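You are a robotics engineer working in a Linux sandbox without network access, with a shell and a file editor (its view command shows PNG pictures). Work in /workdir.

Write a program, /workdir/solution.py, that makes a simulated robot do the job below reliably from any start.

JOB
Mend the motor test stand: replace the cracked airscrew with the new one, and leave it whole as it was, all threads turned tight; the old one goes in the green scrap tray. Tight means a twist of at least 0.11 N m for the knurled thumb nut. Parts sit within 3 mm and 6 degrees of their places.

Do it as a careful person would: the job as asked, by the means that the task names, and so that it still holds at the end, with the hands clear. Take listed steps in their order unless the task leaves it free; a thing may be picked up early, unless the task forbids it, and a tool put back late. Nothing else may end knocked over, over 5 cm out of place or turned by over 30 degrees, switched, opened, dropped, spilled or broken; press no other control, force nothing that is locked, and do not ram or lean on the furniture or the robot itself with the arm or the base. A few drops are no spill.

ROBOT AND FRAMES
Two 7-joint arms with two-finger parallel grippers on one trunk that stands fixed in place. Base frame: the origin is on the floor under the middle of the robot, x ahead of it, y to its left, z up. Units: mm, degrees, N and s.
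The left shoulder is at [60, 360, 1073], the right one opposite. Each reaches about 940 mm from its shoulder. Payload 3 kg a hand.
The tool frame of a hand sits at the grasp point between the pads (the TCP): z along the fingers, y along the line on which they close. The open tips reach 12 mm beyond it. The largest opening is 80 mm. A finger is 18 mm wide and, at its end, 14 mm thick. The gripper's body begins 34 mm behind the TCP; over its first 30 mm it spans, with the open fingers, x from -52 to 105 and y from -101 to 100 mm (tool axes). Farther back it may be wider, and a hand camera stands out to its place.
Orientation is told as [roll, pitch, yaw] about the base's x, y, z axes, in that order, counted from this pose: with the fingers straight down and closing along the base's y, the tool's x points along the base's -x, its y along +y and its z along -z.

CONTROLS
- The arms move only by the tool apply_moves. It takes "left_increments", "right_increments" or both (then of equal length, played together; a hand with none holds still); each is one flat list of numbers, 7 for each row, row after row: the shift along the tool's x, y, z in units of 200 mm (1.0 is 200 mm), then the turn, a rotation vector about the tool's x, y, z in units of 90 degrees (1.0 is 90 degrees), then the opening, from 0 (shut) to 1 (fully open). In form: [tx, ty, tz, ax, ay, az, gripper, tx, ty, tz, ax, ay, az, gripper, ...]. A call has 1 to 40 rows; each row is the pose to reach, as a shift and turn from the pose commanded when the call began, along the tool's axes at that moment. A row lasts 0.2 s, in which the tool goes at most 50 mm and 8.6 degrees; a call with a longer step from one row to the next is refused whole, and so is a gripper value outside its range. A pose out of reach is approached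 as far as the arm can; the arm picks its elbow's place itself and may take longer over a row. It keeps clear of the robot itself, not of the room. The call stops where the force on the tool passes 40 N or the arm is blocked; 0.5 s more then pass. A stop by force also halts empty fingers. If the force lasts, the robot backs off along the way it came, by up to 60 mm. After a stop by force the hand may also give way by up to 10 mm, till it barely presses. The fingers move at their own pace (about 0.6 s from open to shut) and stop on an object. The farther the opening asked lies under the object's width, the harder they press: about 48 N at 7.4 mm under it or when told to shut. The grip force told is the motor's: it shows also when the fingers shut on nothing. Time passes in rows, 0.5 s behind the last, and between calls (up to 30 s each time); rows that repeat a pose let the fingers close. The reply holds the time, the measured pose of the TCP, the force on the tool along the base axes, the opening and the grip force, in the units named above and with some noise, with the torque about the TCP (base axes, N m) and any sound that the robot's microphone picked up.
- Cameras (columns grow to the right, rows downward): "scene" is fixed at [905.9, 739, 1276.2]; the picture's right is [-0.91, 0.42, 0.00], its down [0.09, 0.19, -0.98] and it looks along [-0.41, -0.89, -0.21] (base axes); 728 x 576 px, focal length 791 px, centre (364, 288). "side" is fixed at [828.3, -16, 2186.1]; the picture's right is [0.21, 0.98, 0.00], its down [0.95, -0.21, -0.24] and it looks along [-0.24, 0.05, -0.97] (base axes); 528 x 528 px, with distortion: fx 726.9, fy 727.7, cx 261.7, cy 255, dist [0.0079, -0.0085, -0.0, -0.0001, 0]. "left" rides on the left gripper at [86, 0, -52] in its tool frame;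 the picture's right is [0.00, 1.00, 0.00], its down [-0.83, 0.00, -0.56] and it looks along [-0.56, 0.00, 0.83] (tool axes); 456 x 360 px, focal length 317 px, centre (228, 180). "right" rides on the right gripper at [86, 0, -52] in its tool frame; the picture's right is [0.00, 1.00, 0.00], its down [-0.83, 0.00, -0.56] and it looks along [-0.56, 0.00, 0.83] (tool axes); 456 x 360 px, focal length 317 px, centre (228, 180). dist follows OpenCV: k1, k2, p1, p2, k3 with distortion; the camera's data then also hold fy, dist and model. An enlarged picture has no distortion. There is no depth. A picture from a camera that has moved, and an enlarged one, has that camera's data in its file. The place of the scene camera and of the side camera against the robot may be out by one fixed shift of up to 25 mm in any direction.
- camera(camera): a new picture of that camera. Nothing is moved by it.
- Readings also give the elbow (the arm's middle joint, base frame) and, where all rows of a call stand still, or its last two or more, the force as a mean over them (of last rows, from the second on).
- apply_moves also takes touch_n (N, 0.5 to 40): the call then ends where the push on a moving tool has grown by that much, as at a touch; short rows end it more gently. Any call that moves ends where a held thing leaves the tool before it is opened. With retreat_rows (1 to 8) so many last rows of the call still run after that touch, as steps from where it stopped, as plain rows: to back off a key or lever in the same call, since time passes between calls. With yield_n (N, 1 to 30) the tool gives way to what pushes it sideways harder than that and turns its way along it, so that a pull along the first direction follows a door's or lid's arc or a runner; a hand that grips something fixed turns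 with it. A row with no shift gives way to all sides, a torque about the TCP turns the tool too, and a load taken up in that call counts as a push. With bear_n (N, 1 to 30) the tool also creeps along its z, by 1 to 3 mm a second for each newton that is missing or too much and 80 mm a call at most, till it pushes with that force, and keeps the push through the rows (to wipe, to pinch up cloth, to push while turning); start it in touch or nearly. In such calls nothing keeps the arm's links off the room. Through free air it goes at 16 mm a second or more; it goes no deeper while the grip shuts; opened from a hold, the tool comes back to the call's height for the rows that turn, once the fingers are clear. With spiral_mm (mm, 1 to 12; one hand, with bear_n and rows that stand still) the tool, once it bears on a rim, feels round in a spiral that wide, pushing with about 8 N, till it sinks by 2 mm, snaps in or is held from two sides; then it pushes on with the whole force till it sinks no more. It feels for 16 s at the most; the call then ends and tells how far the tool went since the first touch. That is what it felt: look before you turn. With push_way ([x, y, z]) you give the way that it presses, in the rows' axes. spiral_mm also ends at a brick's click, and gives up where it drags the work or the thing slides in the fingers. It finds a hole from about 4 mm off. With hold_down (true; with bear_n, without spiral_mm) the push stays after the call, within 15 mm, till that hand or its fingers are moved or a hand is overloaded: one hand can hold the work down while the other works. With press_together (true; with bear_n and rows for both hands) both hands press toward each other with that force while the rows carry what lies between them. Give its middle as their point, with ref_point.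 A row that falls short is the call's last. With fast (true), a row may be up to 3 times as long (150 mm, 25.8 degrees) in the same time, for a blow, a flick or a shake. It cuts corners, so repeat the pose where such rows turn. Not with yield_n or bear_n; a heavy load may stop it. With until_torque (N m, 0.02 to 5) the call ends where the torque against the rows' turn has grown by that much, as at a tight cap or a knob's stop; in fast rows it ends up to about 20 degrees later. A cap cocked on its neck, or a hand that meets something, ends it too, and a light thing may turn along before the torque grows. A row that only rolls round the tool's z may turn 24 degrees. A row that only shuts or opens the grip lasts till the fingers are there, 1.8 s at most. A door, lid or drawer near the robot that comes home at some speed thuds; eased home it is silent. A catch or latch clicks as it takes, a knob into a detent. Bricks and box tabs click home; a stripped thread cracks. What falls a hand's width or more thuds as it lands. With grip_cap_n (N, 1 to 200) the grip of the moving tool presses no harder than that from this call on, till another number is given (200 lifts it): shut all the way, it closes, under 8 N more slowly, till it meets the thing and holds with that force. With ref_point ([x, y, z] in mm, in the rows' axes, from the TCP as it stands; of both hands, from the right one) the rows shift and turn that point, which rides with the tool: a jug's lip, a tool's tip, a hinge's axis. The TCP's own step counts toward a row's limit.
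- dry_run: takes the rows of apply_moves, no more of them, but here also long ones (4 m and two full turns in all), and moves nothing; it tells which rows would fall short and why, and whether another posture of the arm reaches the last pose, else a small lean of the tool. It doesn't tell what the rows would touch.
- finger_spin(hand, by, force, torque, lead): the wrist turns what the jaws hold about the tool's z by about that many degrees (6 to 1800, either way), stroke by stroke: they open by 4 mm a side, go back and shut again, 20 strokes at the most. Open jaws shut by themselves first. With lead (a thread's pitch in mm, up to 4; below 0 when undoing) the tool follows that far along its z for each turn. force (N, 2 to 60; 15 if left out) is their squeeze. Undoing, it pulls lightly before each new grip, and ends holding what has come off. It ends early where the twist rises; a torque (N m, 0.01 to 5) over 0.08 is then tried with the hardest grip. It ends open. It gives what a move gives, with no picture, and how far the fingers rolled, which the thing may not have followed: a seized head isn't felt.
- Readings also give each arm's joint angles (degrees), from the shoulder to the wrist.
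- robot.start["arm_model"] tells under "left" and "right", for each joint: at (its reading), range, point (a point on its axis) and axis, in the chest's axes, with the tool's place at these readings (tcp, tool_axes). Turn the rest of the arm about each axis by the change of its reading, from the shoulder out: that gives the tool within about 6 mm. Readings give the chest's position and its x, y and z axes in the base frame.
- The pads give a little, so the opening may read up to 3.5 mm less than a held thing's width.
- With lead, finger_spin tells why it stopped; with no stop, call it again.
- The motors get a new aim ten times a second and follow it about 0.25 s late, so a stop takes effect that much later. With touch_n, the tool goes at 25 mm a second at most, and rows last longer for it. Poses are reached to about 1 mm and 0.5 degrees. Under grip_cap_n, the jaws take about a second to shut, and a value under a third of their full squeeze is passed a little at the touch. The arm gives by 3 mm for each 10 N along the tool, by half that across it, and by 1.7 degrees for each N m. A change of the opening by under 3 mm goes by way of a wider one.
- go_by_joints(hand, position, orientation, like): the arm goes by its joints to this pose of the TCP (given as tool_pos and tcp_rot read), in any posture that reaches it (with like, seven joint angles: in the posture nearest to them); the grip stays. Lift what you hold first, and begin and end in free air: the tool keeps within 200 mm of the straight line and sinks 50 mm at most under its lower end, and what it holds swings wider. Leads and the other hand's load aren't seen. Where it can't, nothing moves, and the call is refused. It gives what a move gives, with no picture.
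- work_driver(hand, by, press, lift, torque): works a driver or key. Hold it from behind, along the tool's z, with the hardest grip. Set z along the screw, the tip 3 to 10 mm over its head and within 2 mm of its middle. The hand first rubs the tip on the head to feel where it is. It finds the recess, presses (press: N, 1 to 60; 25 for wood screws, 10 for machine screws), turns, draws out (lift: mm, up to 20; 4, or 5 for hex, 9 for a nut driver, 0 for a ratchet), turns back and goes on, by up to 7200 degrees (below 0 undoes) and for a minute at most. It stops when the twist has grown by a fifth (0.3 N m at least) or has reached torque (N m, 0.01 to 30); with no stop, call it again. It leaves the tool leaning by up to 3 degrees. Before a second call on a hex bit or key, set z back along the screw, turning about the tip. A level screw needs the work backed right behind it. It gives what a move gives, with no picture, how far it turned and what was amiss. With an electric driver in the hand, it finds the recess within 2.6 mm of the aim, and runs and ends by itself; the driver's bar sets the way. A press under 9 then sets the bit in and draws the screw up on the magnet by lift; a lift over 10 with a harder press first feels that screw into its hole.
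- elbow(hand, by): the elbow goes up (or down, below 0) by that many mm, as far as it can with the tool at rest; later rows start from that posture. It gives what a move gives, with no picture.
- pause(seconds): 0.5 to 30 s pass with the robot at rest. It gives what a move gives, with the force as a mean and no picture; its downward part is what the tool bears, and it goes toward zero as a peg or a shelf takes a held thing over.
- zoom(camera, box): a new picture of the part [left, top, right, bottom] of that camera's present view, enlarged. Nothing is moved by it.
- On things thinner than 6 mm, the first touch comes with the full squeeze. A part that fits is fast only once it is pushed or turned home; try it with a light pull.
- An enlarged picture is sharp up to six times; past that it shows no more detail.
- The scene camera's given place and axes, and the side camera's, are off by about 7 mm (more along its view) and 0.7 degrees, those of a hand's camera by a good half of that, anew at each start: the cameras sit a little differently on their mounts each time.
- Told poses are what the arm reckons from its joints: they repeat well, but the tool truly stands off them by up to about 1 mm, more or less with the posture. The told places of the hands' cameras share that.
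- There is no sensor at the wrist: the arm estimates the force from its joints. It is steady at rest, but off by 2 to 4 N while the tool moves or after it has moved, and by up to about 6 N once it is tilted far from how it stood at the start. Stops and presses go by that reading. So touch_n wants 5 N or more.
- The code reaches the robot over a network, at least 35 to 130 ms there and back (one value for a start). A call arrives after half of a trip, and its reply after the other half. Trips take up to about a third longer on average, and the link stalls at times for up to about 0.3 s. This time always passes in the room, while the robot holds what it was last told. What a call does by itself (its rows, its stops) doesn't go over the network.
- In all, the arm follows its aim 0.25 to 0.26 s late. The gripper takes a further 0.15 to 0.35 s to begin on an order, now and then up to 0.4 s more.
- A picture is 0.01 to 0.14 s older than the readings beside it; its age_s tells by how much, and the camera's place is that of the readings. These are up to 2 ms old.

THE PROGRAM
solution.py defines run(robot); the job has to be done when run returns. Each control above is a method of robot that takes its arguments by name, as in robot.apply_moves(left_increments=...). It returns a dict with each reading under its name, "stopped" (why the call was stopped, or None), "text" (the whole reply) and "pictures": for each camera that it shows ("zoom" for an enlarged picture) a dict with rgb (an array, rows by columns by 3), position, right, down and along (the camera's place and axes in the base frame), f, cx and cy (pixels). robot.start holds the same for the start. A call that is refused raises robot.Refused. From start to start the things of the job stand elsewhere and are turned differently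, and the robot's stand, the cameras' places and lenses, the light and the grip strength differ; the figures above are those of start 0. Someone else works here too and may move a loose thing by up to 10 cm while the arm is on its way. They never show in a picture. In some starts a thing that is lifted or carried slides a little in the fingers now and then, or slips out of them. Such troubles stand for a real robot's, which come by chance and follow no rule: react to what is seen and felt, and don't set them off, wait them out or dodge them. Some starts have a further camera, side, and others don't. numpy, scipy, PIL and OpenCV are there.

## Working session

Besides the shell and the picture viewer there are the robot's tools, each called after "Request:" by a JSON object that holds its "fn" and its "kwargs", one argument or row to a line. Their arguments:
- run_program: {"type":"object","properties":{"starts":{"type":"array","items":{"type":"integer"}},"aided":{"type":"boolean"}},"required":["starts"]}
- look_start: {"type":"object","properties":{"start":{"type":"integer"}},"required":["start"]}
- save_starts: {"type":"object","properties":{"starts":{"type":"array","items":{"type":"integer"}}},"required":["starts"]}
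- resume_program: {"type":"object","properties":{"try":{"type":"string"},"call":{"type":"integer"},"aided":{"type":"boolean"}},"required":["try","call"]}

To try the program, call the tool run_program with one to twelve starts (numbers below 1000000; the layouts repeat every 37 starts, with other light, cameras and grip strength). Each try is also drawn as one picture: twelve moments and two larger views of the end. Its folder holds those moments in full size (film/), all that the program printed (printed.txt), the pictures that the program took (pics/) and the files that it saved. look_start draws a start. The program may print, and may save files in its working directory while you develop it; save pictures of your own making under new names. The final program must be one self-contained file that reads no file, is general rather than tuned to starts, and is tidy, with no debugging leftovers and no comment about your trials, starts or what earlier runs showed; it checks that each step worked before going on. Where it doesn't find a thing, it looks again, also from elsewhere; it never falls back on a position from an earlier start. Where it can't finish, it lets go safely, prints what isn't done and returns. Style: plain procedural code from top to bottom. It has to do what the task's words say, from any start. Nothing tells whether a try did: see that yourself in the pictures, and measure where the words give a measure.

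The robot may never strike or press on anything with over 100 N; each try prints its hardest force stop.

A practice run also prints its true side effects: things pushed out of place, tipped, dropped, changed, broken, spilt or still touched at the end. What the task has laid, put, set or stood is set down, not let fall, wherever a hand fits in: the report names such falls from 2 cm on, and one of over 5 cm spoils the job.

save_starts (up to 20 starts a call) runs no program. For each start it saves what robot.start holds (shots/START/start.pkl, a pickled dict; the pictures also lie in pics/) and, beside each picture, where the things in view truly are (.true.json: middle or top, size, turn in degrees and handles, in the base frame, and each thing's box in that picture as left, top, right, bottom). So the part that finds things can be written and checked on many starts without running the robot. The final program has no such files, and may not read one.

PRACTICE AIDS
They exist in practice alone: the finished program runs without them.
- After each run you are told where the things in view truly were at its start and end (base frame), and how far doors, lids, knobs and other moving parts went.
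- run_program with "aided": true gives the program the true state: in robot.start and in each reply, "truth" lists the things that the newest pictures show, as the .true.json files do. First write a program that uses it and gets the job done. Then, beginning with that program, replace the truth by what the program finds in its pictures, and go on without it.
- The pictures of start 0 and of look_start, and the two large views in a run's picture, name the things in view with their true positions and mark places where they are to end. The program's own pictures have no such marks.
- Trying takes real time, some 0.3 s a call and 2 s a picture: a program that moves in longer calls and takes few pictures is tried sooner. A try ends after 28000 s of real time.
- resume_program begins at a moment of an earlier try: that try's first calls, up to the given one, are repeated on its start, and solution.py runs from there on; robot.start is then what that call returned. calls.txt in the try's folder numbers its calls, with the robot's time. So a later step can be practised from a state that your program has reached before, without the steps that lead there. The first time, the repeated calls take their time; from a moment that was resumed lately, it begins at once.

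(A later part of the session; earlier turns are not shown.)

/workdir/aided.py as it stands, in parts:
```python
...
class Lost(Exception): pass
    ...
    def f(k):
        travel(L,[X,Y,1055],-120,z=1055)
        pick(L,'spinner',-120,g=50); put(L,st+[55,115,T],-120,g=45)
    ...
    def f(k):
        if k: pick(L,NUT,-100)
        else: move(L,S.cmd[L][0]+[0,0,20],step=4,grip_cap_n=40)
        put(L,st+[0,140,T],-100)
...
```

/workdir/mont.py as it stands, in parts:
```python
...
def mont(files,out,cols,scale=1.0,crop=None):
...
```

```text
mv l 580.2 [760.2, 154.8, 993.0] [0.0, -0.2, -120.1] F [-0.4, 0.4, 0.7] o 49.6 g 0.0   HELD spinner off [ 0.1 -0.3 -5. ] dyaw 30 tilt 0
mv l 581.6 [759.3, 155.2, 1060.7] [0.0, -0.2, -120.1] F [-0.9, -0.6, -1.2] o 49.6 g 0.1  
SPIN (array([760., 155., 998.]), -90.0, 0) (array([760., 155., 971.]), -71.0, 0)
mv l 585.5 [429.3, 429.8, 1121.1] [0.2, -0.2, 0.4] F [0.7, -1.0, -0.3] o 49.6 g 0.1  
REAL 733.1355633735657

start 11: the program ran to its end; ended at 607 s after 184 calls; force stops 0; side effects: none; picture: runs/010_start11/film.png
truly, at the start (base frame, mm): new airscrew middle [750.0, -30.0, 890.0], turned 0.0 degrees; spinner middle [760.0, 105.0, 998.0], turned -90.0 degrees; cracked airscrew middle [760.0, 105.0, 971.0], turned -65.0 degrees; green scrap tray top [808.0, -111.0, 872.0], turned -87.0 degrees
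truly, at the end (base frame, mm): new airscrew middle [760.0, 104.0, 971.0], turned 114.0 degrees; spinner middle [760.0, 105.0, 998.0], turned -90.0 degrees; cracked airscrew middle [809.0, -111.0, 877.0], turned -177.0 degrees; green scrap tray top [808.0, -111.0, 872.0], turned -87.0 degrees; stick cell middle [685.0, 438.0, 906.0], turned 0.0 degrees; stick cell middle [685.0, 406.0, 906.0], turned 90.0 degrees; stick cell middle [685.0, 470.0, 906.0], turned -90.0 degrees; stick cell middle [685.0, 374.0, 906.0], turned -90.0 degrees; stick cell middle [685.0, 342.0, 906.0], turned 0.0 degrees; field pack plug middle [685.0, 506.0, 900.0], turned -90.0 degrees; stick cell middle [685.0, 310.0, 906.0], turned -90.0 degrees; balance plug middle [685.0, 540.0, 897.0], turned -90.0 degrees; field pack lead middle [718.0, 536.0, 903.0]; balance lead middle [686.0, 588.0, 894.0]
truly, parts that move: fan rotor turns from 0 (shut) to 360 (open) degrees: 0 at the start, 0 to 0 on the way, 0 at the end
 'strokes: 7'] 
mv l 476.3 [759.8, 105.5, 995.0] [0.1, 0.2, -66.9] F [-0.4, 2.9, -2.9] o 31.7 g 0.1  
spin l 538.8 [760.1, 104.7, 992.4] [-0.1, 0.8, -68.2] F [-0.2, 2.4, 0.8] o 29.8 g 0.0 ['fingers rolled: 900.0', 'strokes: 7'] 
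mv l 540.5 [759.6, 105.1, 991.7] [0.2, 0.0, -68.2] F [-2.8, 2.7, -1.2] o 31.7 g 0.0  
spin l 579.8 [759.9, 104.9, 990.7] [0.1, 0.3, -122.9] F [2.1, 1.0, -0.1] o 30.0 g 0.0 ['fingers rolled: 406.0', 'strokes: 5', 'stopped: the twist at the wrist rose to the torque asked for'] 
mv l 581.0 [760.3, 105.1, 1039.1] [0.0, -0.3, -123.0] F [0.7, 2.5, -3.3] o 36.0 g 0.1  
NUT (array([760., 105., 984.]), -80.0, 0) (array([760., 104., 971.]), 114.0, 0)
mv l 582.6 [815.0, 220.4, 1034.6] [0.1, -0.4, -120.1] F [-0.9, 2.1, -0.8] o 49.9 g 0.1  
mv l 584.2 [814.9, 221.0, 932.4] [0.1, -0.2, -120.0] F [-1.3, 1.9, 0.3] o 49.9 g 0.1  
mv l 586.1 [814.9, 221.3, 880.6] [0.0, -0.2, -120.0] F [-0.3, 2.7, -1.9] o 49.9 g 0.1  
mv l 587.8 [814.8, 221.3, 880.6] [0.0, -0.2, -120.0] F [1.4, 0.3, -2.5] o 26.6 g 44.9  
mv l 589.3 [814.6, 221.1, 906.2] [0.0, -0.2, -120.0] F [-0.4, 0.9, -0.8] o 26.6 g 44.3   HELD spinner off [-0.4 -0.5 -5.8] dyaw 30 tilt 0
mv l 591.3 [814.7, 221.8, 1034.5] [0.0, -0.2, -120.0] F [-1.9, 2.7, -1.2] o 26.6 g 44.0   HELD spinner off [-0.6  0.7 -6.5] dyaw 30 tilt 0
mv l 592.7 [760.7, 104.9, 1035.0] [0.1, -0.1, -120.0] F [-0.3, 2.2, -1.7] o 26.6 g 44.4   HELD spinner off [ 0.2  0.2 -6. ] dyaw 30 tilt 0
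mv l 593.5 [759.9, 104.8, 1015.5] [0.1, -0.2, -120.0] F [-0.3, 2.3, 0.3] o 26.6 g 43.6   HELD spinner off [ 0.2 -0.  -6.5] dyaw 30 tilt 0
mv l 597.2 [760.3, 105.0, 991.5] [0.0, -0.2, -120.1] F [-0.6, 2.3, -1.6] o 26.6 g 43.9 ['heard: snap', 'stopped in row 13 (left hand): the force on the tool changed by as much as ']  HELD spinner off [-0.2 -0.3 -6.5] dyaw 30 tilt 0
mv l 599.0 [760.3, 105.0, 991.5] [0.1, -0.2, -120.1] F [-2.6, 4.4, 7.2] o 26.6 g 44.3   HELD spinner off [-0.2 -0.2 -6.5] dyaw 30 tilt 0
mv l 600.0 [760.3, 105.0, 991.5] [0.0, -0.2, -120.1] F [-0.8, 2.2, 0.0] o 26.6 g 44.4   HELD spinner off [-0.2 -0.3 -6.5] dyaw 30 tilt 0
mv l 601.4 [760.2, 105.0, 991.6] [0.2, 0.3, -120.1] F [0.0, 1.6, -1.7] o 49.7 g 0.0   HELD spinner off [-0.1 -0.2 -6.4] dyaw 30 tilt 0
mv l 602.8 [759.3, 104.7, 1059.4] [0.2, 0.3, -120.1] F [-1.1, 2.1, -0.8] o 49.7 g 0.1  
SPIN (array([760., 105., 998.]), -90.0, 0) (array([760., 104., 971.]), 114.0, 0)
mv l 606.8 [428.3, 428.6, 1119.8] [-0.1, -0.1, 0.2] F [-0.1, 1.7, -1.8] o 49.7 g 0.1  
REAL 796.4865112304688
```

```bash
cd /workdir; for i in 0 1 2 3 4 5 6 7 8 9 10 11; do echo == $i; grep -E "^(LOS|MOVED|EXC|REAL|SPIN|NUT)" runs/010_start$i/printed.txt | cut -c1-150; done
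```

```text
== 0
NUT (array([610., 155., 984.]), -118.0, 0) (array([611., 155., 971.]), -71.0, 0)
SPIN (array([610., 155., 998.]), -85.0, 0) (array([611., 155., 971.]), -71.0, 0)
REAL 873.2674531936646
== 1
NUT (array([710.,  55., 984.]), -99.0, 0) (array([710.,  55., 971.]), -59.0, 0)
SPIN (array([710.,  55., 998.]), -90.0, 0) (array([710.,  55., 971.]), -59.0, 0)
REAL 746.7209610939026
== 2
LOSING knurled thumb nut at [ 709.5  195.2 1035.6]
LOST knurled thumb nut (array([710., 178., 875.]), -115.0, 0)
NUT (array([710.,  55., 984.]), -80.0, 0) (array([710.,  55., 971.]), -65.0, 0)
SPIN (array([710.,  55., 998.]), -91.0, 0) (array([710.,  55., 971.]), -65.0, 0)
REAL 784.995598077774
== 3
NUT (array([610., 105., 984.]), -101.0, 0) (array([610., 105., 971.]), -65.0, 0)
SPIN (array([610., 105., 998.]), -90.0, 0) (array([610., 105., 971.]), -65.0, 0)
REAL 724.782087802887
== 4
NUT (array([610.,  55., 984.]), -102.0, 0) (array([610.,  55., 971.]), -65.0, 0)
SPIN (array([610.,  55., 998.]), -89.0, 0) (array([610.,  55., 971.]), -65.0, 0)
REAL 700.9778866767883
== 5
NUT (array([660.,   5., 984.]), -140.0, 0) (array([660.,   5., 971.]), -65.0, 0)
SPIN (array([660.,   5., 998.]), -90.0, 0) (array([660.,   5., 971.]), -65.0, 0)
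REAL 789.7980806827545
== 6
NUT (array([710., 205., 984.]), -100.0, 0) (array([710., 205., 971.]), -60.0, 0)
SPIN (array([710., 205., 998.]), -86.0, 0) (array([710., 205., 971.]), -60.0, 0)
REAL 759.9739067554474
== 7
EXC Exception('hit')
REAL 11.020495414733887
== 8
EXC Exception('hit')
REAL 424.8960816860199
== 9
LOSING knurled thumb nut at [ 709.7  153.1 1021.4]
LOST knurled thumb nut (array([710., 155., 990.]), 50.0, 0)
NUT (array([710., 155., 984.]), 84.0, 0) (array([710., 155., 971.]), -72.0, 0)
SPIN (array([710., 155., 999.]), -95.0, 0) (array([710., 155., 971.]), -72.0, 0)
REAL 755.353226184845
== 10
NUT (array([760., 155., 984.]), -101.0, 0) (array([760., 155., 971.]), -71.0, 0)
SPIN (array([760., 155., 998.]), -90.0, 0) (array([760., 155., 971.]), -71.0, 0)
REAL 733.1355633735657
== 11
MOVED knurled thumb nut [760. 245. 875.] -136.0 0 -> [730. 249. 875.] -128.0 0
MOVED knurled thumb nut [730. 249. 875.] -128.0 0 -> [681. 257. 875.] -114.0 0
NUT (array([760., 105., 984.]), -80.0, 0) (array([760., 104., 971.]), 114.0, 0)
SPIN (array([760., 105., 998.]), -90.0, 0) (array([760., 104., 971.]), 114.0, 0)
REAL 796.4865112304688
```

```bash
cd /workdir; ls; cat aided.py; cat lib.py; cat mont.py
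```

```text
aided.py
chk.py
dump.py
e1.py
e2.py
e3.py
e4.py
e5.py
e6.py
lib.py
mk.sh
mont.py
omap.py
pics
runs
shots
solution.py
start0
v
import numpy as np, cv2, pickle, time
from scipy.spatial.transform import Rotation as Rot
R0=np.diag([-1.,1,-1]); T=868.
def ori(yaw=0,pitch=0,roll=0): return Rot.from_euler('xyz',[roll,pitch,yaw],degrees=True).as_matrix()@R0
class S: pass
class Lost(Exception): pass
CEN={'left':-65,'right':80}; SH={'left':np.array([60,360,1073.]),'right':np.array([60,-360,1073.])}
def note(r,h,tag):
    S.last=r
    for t in r.get('truth',[]): S.T[t['name']]=t
    extra=[l[:75] for l in r['text'].split('\n') if not l.startswith(('left','right','t:','chest','stops so'))]
    s=''
    if S.held.get(h):
        t=[t for t in r.get('truth',[]) if t['name']==S.held[h]]
        if t:
            t=t[0]; p,R=pose(h); s=' HELD %s off %s dyaw %.0f tilt %s'%(t['name'][:7],np.round(R.T@(np.array(t['centre'])-p),1),(t['yaw']-r[h+'_tcp_rot'][2]+180)%360-180,t['tilt'])
    print(tag,h[0],r['t'],r[h+'_tool_pos'],r[h+'_tcp_rot'],'F',r[h+'_contact_force'],'o',r[h+'_opening'],'g',r[h+'_grip_force'],extra or '',s)
def pose(h):
    r=S.last; ro=r[h+'_tcp_rot']
    return np.array(r[h+'_tool_pos'],float), ori(ro[2],ro[1],ro[0])
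def sync(h):
    S.cmd[h]=pose(h); y=S.last[h+'_tcp_rot'][2]; S.yaw[h]=(y-CEN[h]+180)%360-180+CEN[h]
def move(h,p=None,yaw=None,g=None,step=35,hold=0,tag='mv',pitch=0,**kw):
    p0,Rc=S.cmd[h]; y0=S.yaw[h]
    p=p0 if p is None else np.array(p,float); yaw=y0 if yaw is None else yaw
    if g is not None: S.grip[h]=g/80
    n=int(max(1,np.ceil(np.linalg.norm(p-p0)/step),np.ceil(abs(yaw-y0)/8)))
    if abs(yaw-y0)>170 or n>36:
        move(h,(p+p0)/2,(yaw+y0)/2,step=step,tag=tag); return move(h,p,yaw,step=step,hold=hold,tag=tag,**kw)
    R=ori(yaw); d=Rc.T@(p-p0); rv=Rot.from_matrix(Rc.T@R).as_rotvec(degrees=True)
    rows=[]
    for k in list(range(1,n+1))+[n]*hold: rows+=list(d*k/n/200)+list(rv*k/n/90)+[S.grip[h]]
    r=S.r.apply_moves(**{h+'_increments':[float(x) for x in rows]},**kw)
    note(r,h,tag); S.cmd[h]=(p,R); S.yaw[h]=yaw
    if r['stopped'] or 'bear_n' in kw: sync(h)
    if r['stopped'] and 'limit' in r['stopped']: raise Exception('hit')
    if S.held.get(h) and g is None and (r[h+'_opening']<10 or (r['stopped'] and 'left the tool' in r['stopped'])):
        n=S.held[h]; S.held[h]=None; print('LOSING',n,'at',pose(h)[0])
        move(h,S.cmd[h][0]+[0,0,50],hold=8); move(h,g=40,hold=2); look(h,'lost'); look2(); print('LOST',n,P(n)); raise Lost(n)
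    return r
def spin(h,**kw):
    r=S.r.finger_spin(hand=h,**kw); note(r,h,'spin'); sync(h); return r
def look(h,name,at=None,half=None):
    if at is None: r=S.r.camera(camera=h); c=r['pictures'][h]
    else:
        p,R=pose(h); d=R.T@(np.array(at)-p)-[86,0,-52]; z=d@[-.562,0,.827]; u=228+317*d[1]/z; v=180+317*(d@[-.827,0,-.562])/z
        hv=half; hu=half*456/360; u=np.clip(u,hu,456-hu); v=np.clip(v,hv,360-hv)
        r=S.r.zoom(camera=h,box=[int(u-hu),int(v-hv),int(u+hu),int(v+hv)]); c=r['pictures']['zoom']
    S.n+=1
    for t in r.get('truth',[]): S.T[t['name']]=t
    c['truth']=dict(S.T); c['pose']=pose(h); c['opening']=S.last[h+'_opening']; c['hand']=h; c['held']=S.held.get(h)
    pickle.dump(c,open('%02d_%s.pkl'%(S.n,name),'wb'))
    return c
def inhand(h):
    n=S.held[h][:3]; look(h,'held_'+n); look(h,'zheld_'+n,pose(h)[0]-[0,0,8],70)
def P(name):
    t=S.T[name]; return np.array(t['centre'],float),t['yaw'],t['tilt']
def reach(h,p):
    d=p-SH[h]; return np.hypot(np.hypot(d[0],d[1])-88,d[2]+207)
def near(y,c,per=180): return (y-c+per/2)%per-per/2+c
def travel(h,p,yaw,g=None,z=1035):
    p0=S.cmd[h][0]
    if p0[2]<z-1: move(h,[p0[0],p0[1],z],step=20)
    move(h,[p[0],p[1],max(z,p[2])],yaw,g=g)
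    if p[2]<z: move(h,p,step=25)
def away(h):
    travel(h,[430,430 if h=='left' else -430,1120],0)
H={'spinner':18.5,'knurled thumb nut':7,'new airscrew':5.5,'cracked airscrew':5.5}
def pick(h,name,yaw,g=40,up=25):
    for k in range(3):
        c,y,tilt=P(name); base=c[2]-H[name]
        if 'air' in name: yaw=near(y,yaw)
        travel(h,[c[0],c[1],base+65],yaw,g=g) if k==0 else move(h,[c[0],c[1],base+65],yaw)
        look(h,'pick_'+name[:3])
        c2,y2,t2=P(name)
        if np.linalg.norm(c2-c)<2: break
        print('MOVED',name,c,y,tilt,'->',c2,y2,t2)
    look(h,'zpick_'+name[:3],c2,60)
    if 10<t2<170: raise Exception('tipped '+name)
    move(h,[c2[0],c2[1],base+13.5],step=15,hold=2)
    move(h,g=0,hold=2,grip_cap_n=40); S.held[h]=name
    move(h,S.cmd[h][0]+[0,0,up],step=5); check(h)
def check(h): pass
def look2():
    r=S.r.camera(camera='scene')
    for t in r.get('truth',[]): S.T[t['name']]=t
def put(h,p,yaw,g=32):
    travel(h,[p[0],p[1],p[2]+30],yaw); check(h)
    inhand(h)
    move(h,[p[0],p[1],p[2]+8],step=3,touch_n=5); check(h)
    move(h,g=g,hold=2); n=S.held[h]; S.held[h]=None
    move(h,S.cmd[h][0]+[0,0,45],step=15); print('PUT',n,P(n))
def run(robot):
    t0=time.time()
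    try: job(robot)
    except Exception as e: print('EXC',repr(e))
    print('REAL',time.time()-t0)
def retry(f):
    for k in range(3):
        try: return f(k)
        except Lost: pass
    raise Exception('too many')
def job(robot):
    S.r=robot; S.last=robot.start; S.T={t['name']:t for t in robot.start['truth']}; S.held={}; S.n=0
    S.grip={'left':1,'right':1}; S.cmd={}; S.yaw={}; sync('left'); sync('right')
    L='left'; Rr='right'; NUT='knurled thumb nut'; OLD='cracked airscrew'; NEW='new airscrew'
    away(Rr)
    move(L,[520,110,1200],0); look(L,'over')
    c,_,_=P('spinner'); X,Y=c[:2]; oldyaw=P(OLD)[1]; st=np.array([X,Y,0]); sp=c
    look(L,'zcal',sp,40)
    travel(L,st+[55,115,T+25],-120,g=20,z=1060); move(L,st+[55,115,T],touch_n=5,step=3,tag='touch')
    move(L,S.cmd[L][0]+[0,0,10])
    for y,d in ((0,[0,0,1055]),(-90,[0,0,1055]),(-180,[0,0,1055]),(-120,[-20,-50,1100])):
        travel(L,st+d,y,g=60,z=1055); look(L,'zcal',sp,60)
    look(L,'cal')
    away(L)
    u=st[:2]-SH[Rr][:2]; dist=np.linalg.norm(u); u/=dist; a=np.degrees(np.arctan2(u[1],u[0]))
    for back,dz,dy in ((max(0,dist-740),1055,0),(max(0,dist-740)+60,1160,-25),(max(0,dist-740),1055,30)):
        travel(Rr,[*(st[:2]-u*back),dz],a+dy,z=1055); look(Rr,'zcal',sp,60)
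    travel(Rr,[X-150,Y-200,1150],0); look(Rr,'overR')
    away(Rr)
    def f(k):
        travel(L,[X,Y,1055],-120,z=1055)
        pick(L,'spinner',-120,g=50); put(L,st+[55,115,T],-120,g=45)
    retry(f)
    travel(L,[X,Y,1040],-65,g=36); look(L,'nut'); look(L,'znut',[X,Y,984],60)
    move(L,[X,Y,T+109+13.5],hold=2,step=15,grip_cap_n=200)
    r=spin(L,by=-360,force=30,lead=-1.0,torque=0.4)
    for k in range(5):
        S.grip[L]=0.4; move(L,[X,Y,P(NUT)[0][2]+6],hold=1)
        r=spin(L,by=-1080,force=15,lead=-1.0)
        if r['stopped'] and 'come off' in r['stopped']: break
    S.grip[L]=0; S.held[L]=NUT
    def f(k):
        if k: pick(L,NUT,-100)
        else: move(L,S.cmd[L][0]+[0,0,20],step=4,grip_cap_n=40)
        put(L,st+[0,140,T],-100)
    retry(f)
    relay=st+[-115,-75,T]
    shaft=np.array([X,Y,1035.])
    h=Rr if reach(Rr,shaft)<700 else L
    print('HAND',h,reach(Rr,shaft),reach(L,shaft))
    if h==L:
        def f(k): pick(L,OLD,CEN[L],up=28); put(L,relay,-105)
        retry(f)
    away(L); h=Rr
    def f(k):
        travel(h,[X-60,Y-220,1120],0); look(h,'tray')
        pick(h,OLD,CEN[h],up=28)
        tray,ty,_=P('scrap tray')
        travel(h,[tray[0]-60,tray[1]+40,1035],0); look(h,'trayheld')
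        tray2,ty,_=P('scrap tray')
        if np.linalg.norm(tray-tray2)>2: print('MOVED tray',tray,tray2)
        put(h,[tray2[0],tray2[1],T+4],near(ty+90,0),g=30); look(h,'intray')
        print('TRAY',tray2,ty,P('scrap tray'))
    retry(f)
    if reach(L,P(NEW)[0]+[0,0,60])>700:
        def f(k): pick(Rr,NEW,0); put(Rr,relay,75)
        retry(f)
    away(Rr); h=L
    def f(k):
        pick(L,NEW,-40)
        travel(h,[X,Y,1010],near(oldyaw,CEN[h])); inhand(h)
        move(h,[X,Y,T+98+11],step=2,touch_n=6)
        for k in range(3):
            if pose(h)[0][2]<T+98+15.5: break
            move(h,hold=4,bear_n=10,spiral_mm=3)
        move(h,g=35,hold=2); S.held[h]=None
    retry(f)
    move(h,[X,Y,1040],step=20); look(h,'seated'); look(h,'zseated',[X,Y,977],60); print('NEW',P(NEW))
    def f(k):
        pick(L,NUT,-100)
        travel(L,[X,Y,1010],-65); inhand(L)
        move(L,[X,Y,T+109+15],step=2,touch_n=5)
        move(L,hold=4,bear_n=8,spiral_mm=3,grip_cap_n=200)
    retry(f); S.held[L]=None
    for k in range(5):
        r=spin(L,by=900,force=15,lead=1.0,torque=0.2)
        if r['stopped']: break
        S.grip[L]=0.4; move(L,[X,Y,max(T+109+13.5,P(NUT)[0][2]+7)],hold=1)
    S.grip[L]=0.45
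    move(L,[X,Y,1040],step=20); look(L,'tight'); look(L,'ztight',[X,Y,984],60); print('NUT',P(NUT),P(NEW))
    def f(k):
        pick(L,'spinner',-120,g=50)
        travel(L,[X,Y,1015],-120); inhand(L)
        move(L,[X,Y,T+111+10],step=2,touch_n=5)
        p=S.cmd[L][0]
        move(L,p-[0,0,4],step=1,hold=2); move(L,p,step=2)
        move(L,g=50,hold=2); S.held[L]=None
    retry(f)
    move(L,[X,Y,1060],step=20); look(L,'done'); look(L,'zdone',sp,60); print('SPIN',P('spinner'),P(NEW))
    away(L)
import numpy as np, cv2, pickle
from scipy.spatial.transform import Rotation as Rot
R0=np.diag([-1.,1,-1])
def ori(yaw=0,pitch=0,roll=0): return Rot.from_euler('xyz',[roll,pitch,yaw],degrees=True).as_matrix()@R0
class S: pass
def init(robot):
    S.r=robot; S.last=robot.start; S.grip={h:robot.start[h+'_opening']/80 for h in('left','right')}
    S.grip={h:min(1,max(0,g)) for h,g in S.grip.items()}
    for h in S.grip:
        if robot.start[h+'_grip_force']>3: S.grip[h]=0
    S.cmd={h:pose(h) for h in S.grip}
def pose(h):
    r=S.last; ro=r[h+'_tcp_rot']
    return np.array(r[h+'_tool_pos'],float), ori(ro[2],ro[1],ro[0])
def show(tag,h):
    r=S.last
    print(tag,'t',r['t'],'pos',r[h+'_tool_pos'],'rot',r[h+'_tcp_rot'],'F',r[h+'_contact_force'],'T',r[h+'_torque'],'open',r[h+'_opening'],'gf',r[h+'_grip_force'],'stop',r['stopped'])
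    extra=[l for l in r['text'].split('\n') if not l.startswith(('left_','right_','t:','chest','left joints','right joints'))]
    if extra: print('   ',extra)
def move(h,p=None,R=None,g=None,step=40,astep=8,hold=0,tag='mv',**kw):
    p0,Rc=S.cmd[h]
    p=p0 if p is None else np.array(p,float); R=Rc if R is None else R
    if g is not None: S.grip[h]=g/80
    d=Rc.T@(p-p0); rv=Rot.from_matrix(Rc.T@R).as_rotvec(degrees=True)
    n=int(max(1,np.ceil(np.linalg.norm(d)/step),np.ceil(np.linalg.norm(rv)/astep)))
    rows=[]
    for k in list(range(1,n+1))+[n]*hold:
        rows+=list(d*k/n/200)+list(rv*k/n/90)+[S.grip[h]]
    S.last=S.r.apply_moves(**{h+'_increments':[float(x) for x in rows]},**kw)
    S.cmd[h]=pose(h) if (S.last['stopped'] or 'bear_n' in kw or 'yield_n' in kw) else (p,R)
    show(tag,h); return S.last
def proj(c,P):
    d=np.asarray(P,float)-c['position']
    z=d@c['along']
    return np.stack([c['cx']+c['f']*(d@c['right'])/z, c['cy']+c['f']*(d@c['down'])/z],-1)
def save(name,c):
    cv2.imwrite(name+'.png',c['rgb'][:,:,::-1]); pickle.dump(c,open(name+'.pkl','wb'))
def cam(h,name=None):
    r=S.r.camera(camera=h); c=r['pictures'][h]
    if name: save(name,c)
    return c
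def zoom(h,c,P,half,name=None):
    u,v=proj(c,P); H,W=c['rgb'].shape[:2]
    u=min(max(u,half),W-half); v=min(max(v,half),H-half)
    r=S.r.zoom(camera=h,box=[int(u-half),int(v-half),int(u+half),int(v+half)]); z=r['pictures']['zoom']
    if name: save(name,z)
    return z
def truth(names=('spinner','knurled thumb nut','new airscrew','cracked airscrew')):
    for t in S.last.get('truth',[]):
        if t['name'] in names or 'washer' in t['name']: print('      TRUE',t['name'],t['centre'],t['yaw'],t['tilt'])
def call(name,h,**kw):
    S.last=getattr(S.r,name)(hand=h,**kw); show(name,h); S.cmd[h]=pose(h); return S.last
def shot(name,P,half=60,c='scene'):
    z=zoom(c,S.scene,P,half,name)
def tr(c='scene'):
    l=S.last; S.last=S.r.camera(camera=c); truth(); S.last=l
import sys,cv2,numpy as np
def mont(files,out,cols,scale=1.0,crop=None):
    ims=[]
    for f in files:
        im=cv2.imread(f) if isinstance(f,str) else f
        if crop: im=im[crop[1]:crop[3],crop[0]:crop[2]]
        ims.append(cv2.resize(im,None,fx=scale,fy=scale,interpolation=cv2.INTER_AREA if scale<1 else cv2.INTER_CUBIC))
    h=max(i.shape[0] for i in ims); w=max(i.shape[1] for i in ims)
    rows=(len(ims)+cols-1)//cols
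    M=np.zeros((rows*h,cols*w,3),np.uint8)
    for k,i in enumerate(ims):
        M[k//cols*h:k//cols*h+i.shape[0],k%cols*w:k%cols*w+i.shape[1]]=i
    cv2.imwrite(out,M)
if __name__=='__main__':
    mont(sys.argv[4:],sys.argv[1],int(sys.argv[2]),float(sys.argv[3]))
```

```bash
cd /workdir; ls runs; ls runs/010_start0; cat runs/010_start0/printed.txt | head -80; ls shots/0 shots/0/pics; cat shots/0/pics/*scene.true.json | head -120
```

```text
003_start0
004_start0
005_start0
006_start0
007_start0
008_start0
009_start0
009_start15
009_start8
010_start0
010_start1
010_start10
010_start11
010_start2
010_start3
010_start4
010_start5
010_start6
010_start7
010_start8
010_start9
01_over.pkl
02_zcal.pkl
03_zcal.pkl
04_zcal.pkl
05_zcal.pkl
06_zcal.pkl
07_cal.pkl
08_zcal.pkl
09_zcal.pkl
10_zcal.pkl
11_overR.pkl
12_pick_spi.pkl
13_zpick_spi.pkl
14_held_spi.pkl
15_zheld_spi.pkl
16_nut.pkl
17_znut.pkl
18_held_knu.pkl
19_zheld_knu.pkl
20_tray.pkl
21_pick_cra.pkl
22_zpick_cra.pkl
23_trayheld.pkl
24_held_cra.pkl
25_zheld_cra.pkl
26_intray.pkl
27_pick_new.pkl
28_zpick_new.pkl
29_held_new.pkl
30_zheld_new.pkl
31_seated.pkl
32_zseated.pkl
33_pick_knu.pkl
34_zpick_knu.pkl
35_held_knu.pkl
36_zheld_knu.pkl
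37_tight.pkl
38_ztight.pkl
39_pick_spi.pkl
40_zpick_spi.pkl
41_held_spi.pkl
42_zheld_spi.pkl
43_done.pkl
44_zdone.pkl
calls.txt
film
film.png
pics
printed.txt
solution.py
mv r 2.6 [429.3, -429.4, 1120.1] [0.1, -0.1, 0.0] F [1.0, 0.5, -0.2] o 79.9 g 0.1  
mv l 4.5 [519.8, 109.9, 1199.7] [0.1, -0.1, 0.0] F [0.4, -0.2, -0.2] o 79.9 g 0.1  
mv l 8.2 [664.9, 270.2, 1059.8] [-0.2, 0.0, -120.2] F [-1.3, -1.6, 1.0] o 19.9 g 0.1  
mv l 10.2 [665.6, 270.1, 893.3] [-0.1, 0.2, -120.0] F [-0.6, -1.3, 0.9] o 19.9 g 0.0  
touch l 12.1 [665.7, 269.9, 880.5] [-0.2, 0.1, -120.0] F [-0.6, -0.2, 1.1] o 19.9 g 0.2 ['stopped in row 7 (left hand): the force on the tool changed by as much as w'] 
mv l 12.9 [664.4, 270.0, 890.4] [0.2, -0.1, -120.0] F [-0.8, -1.9, 1.1] o 19.9 g 0.0  
mv l 15.2 [664.5, 270.9, 1054.1] [0.2, -0.1, -120.0] F [-0.4, -0.9, -1.4] o 19.9 g 0.1  
mv l 18.8 [608.9, 155.7, 1054.6] [-0.2, -0.2, 0.3] F [-1.0, -1.9, 2.0] o 60.0 g 0.1  
mv l 21.9 [608.9, 155.5, 1055.4] [0.2, -0.1, -90.1] F [-0.4, -3.3, -0.1] o 60.0 g 0.2  
mv l 24.9 [608.9, 155.0, 1055.3] [0.3, 0.1, 179.7] F [0.4, -1.5, 0.0] o 60.0 g 0.0  
mv l 27.1 [588.9, 105.8, 1100.4] [0.3, -0.1, -120.0] F [-0.7, -1.7, 0.6] o 60.0 g 0.0  
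mv l 30.8 [428.1, 431.6, 1117.8] [-0.6, -0.2, 0.1] F [-0.1, -1.3, 0.5] o 60.0 g 0.1  
mv r 34.9 [600.3, 145.9, 1055.0] [0.0, -0.1, 43.0] F [-1.1, -1.0, 0.1] o 79.9 g 0.0  
mv r 36.4 [556.5, 104.6, 1159.9] [0.2, -0.1, 18.0] F [-1.8, -2.7, 0.6] o 79.9 g 0.1  
mv r 38.4 [599.7, 146.1, 1055.5] [0.2, 0.2, 73.4] F [0.6, -0.1, 0.5] o 79.9 g 0.0  
mv r 41.0 [459.7, -45.0, 1149.5] [0.3, -0.3, -0.1] F [1.8, -1.0, 0.4] o 79.9 g 0.1  
mv r 44.0 [429.4, -430.0, 1120.3] [0.3, -0.2, 0.2] F [0.0, 1.1, -0.1] o 79.9 g 0.1  
mv l 47.6 [608.8, 155.0, 1055.4] [0.2, -0.2, -120.1] F [-0.7, -1.3, 0.7] o 60.0 g 0.1  
mv l 48.9 [609.1, 155.9, 1044.9] [0.2, -0.2, -120.0] F [-1.4, -1.2, -0.1] o 49.9 g 0.0  
mv l 50.8 [609.3, 155.7, 993.2] [0.2, -0.2, -120.0] F [-1.4, -0.8, 0.1] o 49.9 g 0.1  
mv l 52.7 [609.3, 155.7, 993.3] [0.2, -0.2, -120.0] F [-1.7, -0.9, 0.6] o 26.9 g 36.8 ['heard: pop'] 
mv l 54.3 [609.0, 156.0, 1018.0] [0.2, -0.2, -120.0] F [-0.4, -0.6, -0.6] o 26.9 g 36.9   HELD spinner off [-0.  0. -4.] dyaw 29 tilt 0
mv l 55.0 [608.7, 155.9, 1035.7] [0.2, -0.2, -120.0] F [0.3, -1.6, 0.0] o 26.9 g 36.9   HELD spinner off [ 0.2  0.2 -4.3] dyaw 29 tilt 0
mv l 56.4 [663.9, 270.0, 1034.3] [0.2, -0.3, -120.0] F [0.5, -1.3, 0.9] o 26.9 g 37.4   HELD spinner off [ 0.   0.1 -4.7] dyaw 29 tilt 0
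mv l 58.1 [664.5, 270.4, 898.1] [0.2, -0.2, -120.0] F [-0.2, -0.9, 1.6] o 26.9 g 38.0   HELD spinner off [-0.6 -0.2 -3.9] dyaw 29 tilt 0
mv l 60.5 [664.5, 269.5, 882.0] [0.2, -0.2, -120.0] F [-0.1, -1.0, 1.9] o 26.9 g 37.4 ['stopped in row 8 (left hand): the force on the tool changed by as much as w']  HELD spinner off [-0.7 -0.2 -5. ] dyaw 29 tilt 0
mv l 61.6 [664.5, 269.5, 882.0] [0.2, -0.2, -120.0] F [-0.1, -0.6, 1.8] o 44.9 g 0.1   HELD spinner off [-0.7 -0.2 -4. ] dyaw 29 tilt 0
mv l 62.8 [663.7, 270.1, 926.9] [0.1, 0.3, -120.0] F [0.7, -0.9, 0.5] o 44.9 g 0.3  
PUT spinner (array([664., 269., 886.]), -91.0, 0)
mv l 64.5 [663.5, 269.7, 1035.6] [0.1, 0.3, -120.1] F [1.1, -1.0, -0.2] o 44.9 g 0.0  
mv l 66.5 [609.5, 155.5, 1040.1] [0.3, 0.0, -64.9] F [-1.1, -2.2, 1.0] o 35.8 g 0.1  
mv l 68.4 [608.8, 155.0, 990.6] [0.3, 0.0, -65.2] F [-0.5, -1.5, 0.3] o 35.8 g 0.1  
spin l 105.6 [610.2, 155.2, 991.6] [0.2, 0.2, -65.0] F [-1.0, -0.9, 0.1] o 30.7 g 0.1 ['fingers rolled: -360.0', 'strokes: 4'] 
mv l 107.0 [610.2, 154.9, 991.3] [-0.1, -0.1, -65.0] F [-0.2, -0.1, 0.3] o 31.7 g 0.0  
spin l 173.4 [609.9, 154.7, 994.0] [0.0, 0.4, 75.7] F [-1.2, -1.7, -2.4] o 29.8 g 0.0 ['fingers rolled: -860.0', 'strokes: 6'] 
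mv l 174.9 [610.0, 154.9, 994.0] [-0.1, -0.1, 75.7] F [-1.7, -1.5, -1.8] o 31.7 g 0.0  
spin l 249.8 [610.3, 155.3, 996.5] [0.1, 0.6, 77.3] F [-0.8, -2.1, 0.4] o 29.8 g 0.1 ['fingers rolled: -900.0', 'strokes: 6'] 
mv l 251.3 [610.2, 155.0, 996.5] [-0.1, -0.1, 77.4] F [1.0, -2.6, 0.6] o 31.7 g 0.1  
spin l 269.5 [610.4, 155.6, 1001.4] [-0.1, 0.0, 77.7] F [0.8, -2.0, 0.1] o 18.7 g 14.3 ['fingers rolled: -180.0', 'strokes: 2', 'stopped: it has come off its thread and is still held'] 
mv l 271.1 [610.3, 155.5, 1021.3] [0.0, 0.0, 77.7] F [-0.9, -0.5, -1.0] o 18.7 g 37.1   HELD knurled off [0.6 0.2 6.3] dyaw -37 tilt 0
mv l 271.9 [610.1, 155.7, 1035.1] [0.0, 0.0, 77.7] F [0.3, -1.1, -0.5] o 18.7 g 37.1   HELD knurled off [ 0.7 -0.1  6.1] dyaw -37 tilt 0
mv l 274.8 [610.0, 225.6, 1035.0] [-0.1, -0.1, -10.8] F [0.7, -2.2, -0.4] o 18.7 g 36.8   HELD knurled off [-0.1 -0.6  6. ] dyaw -36 tilt 0
mv l 277.8 [609.1, 295.2, 1034.9] [0.1, 0.0, -99.6] F [0.8, -3.2, 1.1] o 18.7 g 37.4   HELD knurled off [-0.2 -0.1  5.9] dyaw -36 tilt 0
mv l 279.6 [609.4, 295.1, 899.3] [0.0, 0.1, -100.0] F [0.6, -2.0, 0.1] o 18.7 g 37.4   HELD knurled off [-0.   0.6  6.3] dyaw -37 tilt 0
mv l 281.9 [610.1, 294.4, 881.1] [-0.1, 0.1, -100.0] F [-1.1, -0.3, 2.3] o 18.7 g 37.5 ['stopped in row 8 (left hand): the force on the tool changed by as much as w']  HELD knurled off [ 0.6 -0.2  6.1] dyaw -37 tilt 0
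mv l 283.1 [609.6, 294.6, 881.1] [-0.1, 0.1, -100.0] F [-0.8, -0.4, 1.3] o 31.7 g 0.0   HELD knurled off [ 0.3 -0.6  6.1] dyaw -37 tilt 0
mv l 284.3 [608.8, 294.6, 925.6] [-0.1, 0.0, -100.0] F [-1.3, -2.3, -1.8] o 31.7 g 0.0  
PUT knurled thumb nut (array([609., 295., 875.]), -137.0, 0)
HAND right 686.5991191636653 526.806033054597
mv l 286.0 [609.1, 295.2, 1034.2] [-0.1, 0.0, -100.0] F [-0.6, -0.5, -0.4] o 31.7 g 0.0  
mv l 289.2 [429.0, 430.4, 1119.4] [-0.1, 0.1, 0.3] F [0.1, -2.8, -0.6] o 31.7 g 0.1  
mv r 291.9 [548.4, -63.7, 1121.4] [0.0, -0.1, 0.1] F [-0.4, -1.8, 0.1] o 79.9 g 0.1  
mv r 295.6 [608.3, 155.6, 1038.3] [-0.1, -0.2, 115.3] F [-1.3, -0.6, 2.3] o 40.1 g 0.0  
mv r 296.3 [608.2, 155.8, 1032.8] [-0.1, -0.2, 115.0] F [-1.8, -0.9, 1.6] o 40.1 g 0.0  
mv r 298.2 [609.0, 156.1, 982.0] [-0.1, -0.2, 115.0] F [-1.3, -0.5, 2.1] o 40.1 g 0.1  
mv r 300.4 [609.0, 156.1, 982.0] [-0.1, -0.2, 115.0] F [-1.3, -0.5, 2.1] o 18.0 g 37.8  
mv r 302.1 [608.6, 156.1, 1010.0] [-0.1, -0.2, 115.0] F [0.8, 0.3, -1.5] o 18.0 g 37.6   HELD cracked off [ 1.2  0.1 10. ] dyaw -180 tilt 0
mv r 303.1 [608.9, 155.9, 1037.0] [-0.1, -0.2, 115.0] F [0.5, -0.2, 0.1] o 18.0 g 37.6   HELD cracked off [ 1.8  0.7 10. ] dyaw -180 tilt 0
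mv r 306.7 [635.8, -37.0, 1036.9] [0.0, -0.1, 0.4] F [-0.6, -0.5, 0.9] o 18.0 g 37.9   HELD cracked off [1.8 0.  9.9] dyaw 180 tilt 0
mv r 308.1 [696.2, -76.6, 1037.1] [0.0, 0.0, 0.4] F [-0.9, -0.4, -1.8] o 18.0 g 37.4   HELD cracked off [ 1.2 -0.4 10.1] dyaw 180 tilt 0
mv r 309.9 [696.5, -76.3, 904.5] [0.0, -0.1, 0.4] F [0.4, 0.2, 1.9] o 18.0 g 37.3   HELD cracked off [ 1.5  0.3 10.5] dyaw 180 tilt 0
mv r 312.3 [696.5, -75.9, 887.8] [0.0, 0.0, 0.4] F [1.7, 0.3, 0.7] o 18.0 g 37.9 ['stopped in row 8 (right hand): the force on the tool changed by as much as ']  HELD cracked off [ 1.5 -0.1  9.8] dyaw 180 tilt 0
mv r 313.8 [696.5, -75.9, 887.8] [0.0, 0.0, -0.1] F [1.7, 0.8, -0.2] o 30.0 g 0.0   HELD cracked off [ 1.5 -0.1 10.8] dyaw -180 tilt 0
mv r 315.0 [696.6, -76.6, 932.6] [0.0, -0.1, -0.1] F [-1.3, -0.8, -0.5] o 30.0 g 0.0  
PUT cracked airscrew (array([695., -76., 877.]), 180.0, 0)
TRAY [697. -78. 880.] -90.0 (array([697., -78., 880.]), -90.0, 0)
mv r 316.8 [696.3, -76.7, 1034.6] [0.0, 0.0, -0.1] F [1.3, -0.9, 1.2] o 30.0 g 0.1  
mv r 320.0 [427.7, -429.6, 1117.0] [0.1, -0.1, -0.1] F [1.2, -0.8, 0.4] o 30.0 g 0.0  
mv l 323.9 [598.8, 21.4, 1035.3] [-0.1, 0.2, 0.0] F [-0.4, -1.6, -0.6] o 39.6 g 0.1  
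mv l 326.0 [598.6, 20.7, 949.7] [0.0, 0.2, 0.0] F [0.5, -0.9, -0.5] o 39.6 g 0.2  
mv l 327.9 [598.8, 20.1, 897.5] [0.0, 0.2, 0.0] F [1.0, -2.6, 0.3] o 39.6 g 0.1  
mv l 329.9 [598.8, 20.1, 897.6] [0.0, 0.2, 0.0] F [0.9, -2.6, 0.1] o 18.0 g 37.2  
mv l 331.4 [599.1, 20.8, 922.0] [0.0, 0.2, 0.1] F [-0.5, -2.6, -0.5] o 18.0 g 37.3   HELD new air off [-0.9  0.2  7. ] dyaw -0 tilt 0
mv l 333.2 [598.8, 20.4, 1033.7] [0.0, 0.2, 0.1] F [-0.5, -0.9, 0.4] o 18.0 g 37.4   HELD new air off [-1.2 -0.4  6.7] dyaw -0 tilt 0
mv l 335.7 [608.9, 155.9, 1033.9] [0.0, -0.1, -64.9] F [-0.1, -1.2, 1.6] o 18.0 g 37.0   HELD new air off [-0.8 -0.3  6.9] dyaw -5 tilt 0
mv l 336.6 [609.1, 155.2, 1008.9] [-0.1, -0.1, -65.0] F [-0.4, -1.4, 0.2] o 18.0 g 36.3   HELD new air off [-1.5  0.3  6.9] dyaw -5 tilt 0
mv l 339.9 [609.2, 155.7, 987.8] [-0.1, -0.1, -65.0] F [-0.4, -1.9, 0.4] o 18.0 g 36.4 ['stopped in row 13 (left hand): the force on the tool changed by as much as ']  HELD new air off [-1.   0.4  7.8] dyaw -5 tilt 0
mv l 346.4 [610.1, 156.4, 979.1] [-0.2, 0.1, -65.1] F [-0.4, -0.7, 1.2] o 18.0 g 36.7 ['the left tool went since the first touch: [0.8, 0.6, 0.0]', 'stopped in row 5 (left hand): it sank and bears again, or is held from two ']  HELD new air off [-1.2 -0.7  7.1] dyaw -6 tilt 0
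mv l 347.5 [611.1, 156.1, 979.1] [-0.2, 0.1, -65.1] F [0.3, -0.8, 0.9] o 35.0 g 0.0   HELD new air off [-1.  -0.5  8.1] dyaw -6 tilt 0
mv l 348.9 [610.6, 155.6, 1039.0] [-0.2, 0.0, -65.1] F [-0.5, -2.4, -0.6] o 35.0 g 0.0  
shots/0:
pics
start.pkl

shots/0/pics:
000_left.json
000_left.png
000_left.true.json
000_right.json
000_right.png
000_right.true.json
000_scene.json
000_scene.png
000_scene.true.json
000_side.json
000_side.png
000_side.true.json
{"time_s": 0.0, "things": [{"name": "new airscrew", "centre": [600.0, 20.0, 890.0], "size": [178.0, 27.0, 11.0], "yaw": 0.0, "tilt": 0, "foot_top_z": [885.0, 896.0], "box": [254, 460, 406, 490]}, {"name": "spinner", "centre": [610.0, 155.0, 998.0], "size": [28.0, 27.0, 37.0], "yaw": -90.0, "tilt": 0, "foot_top_z": [979.0, 1016.0], "box": [368, 403, 401, 450]}, {"name": "cracked airscrew", "centre": [610.0, 155.0, 971.0], "size": [178.0, 27.0, 11.0], "yaw": -65.0, "tilt": 0, "foot_top_z": [966.0, 977.0], "box": [311, 423, 471, 482]}, {"name": "green scrap tray", "top": [697.0, -78.0, 872.0], "size": [68.0, 208.0], "yaw": -90.0}, {"name": "scrap tray", "centre": [697.0, -78.0, 880.0], "size": [75.0, 215.0, 25.0], "yaw": -90.0, "tilt": 0, "foot_top_z": [868.0, 893.0], "box": [117, 425, 321, 504]}, {"name": "speed controller board", "centre": [790.0, 340.0, 882.0], "size": [90.0, 70.0, 27.0], "yaw": -90.0, "tilt": 0, "foot_top_z": [868.0, 895.0]}, {"name": "brass wool ball", "centre": [770.0, 160.0, 888.0], "size": [33.0, 33.0, 21.0], "yaw": -90.0, "tilt": 0, "foot_top_z": [878.0, 899.0], "box": [195, 567, 228, 576]}]}
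```

```bash
cd /workdir; cat > ds.py <<'E'
import pickle,glob,cv2,numpy as np
from mont import mont
def load(f):
    c=pickle.load(open(f,'rb'))
    if isinstance(c['truth'],list): c['truth']={t['name']:t for t in c['truth']}
    for k in('position','right','down','along'): c[k]=np.array(c[k],float)
    c['file']=f
    return c
def files(pat,run='010_start*'): return sorted(glob.glob('runs/%s/*_%s.pkl'%(run,pat)),key=lambda f:(f.split('/')[1][:3],int(f.split('/')[1].split('start')[1]),f))
def sheet(fs,out,cols=4,scale=1): mont([load(f)['rgb'][:,:,::-1].copy() for f in fs],out,cols,scale)
E
python3 -c "
from ds import *
sheet(sorted(glob.glob('runs/010_start0/*.pkl'))[:24],'v/a.png',4,0.9)
sheet(sorted(glob.glob('runs/010_start0/*.pkl'))[24:],'v/b.png',4,0.9)
"
```

```text
(no output)
```

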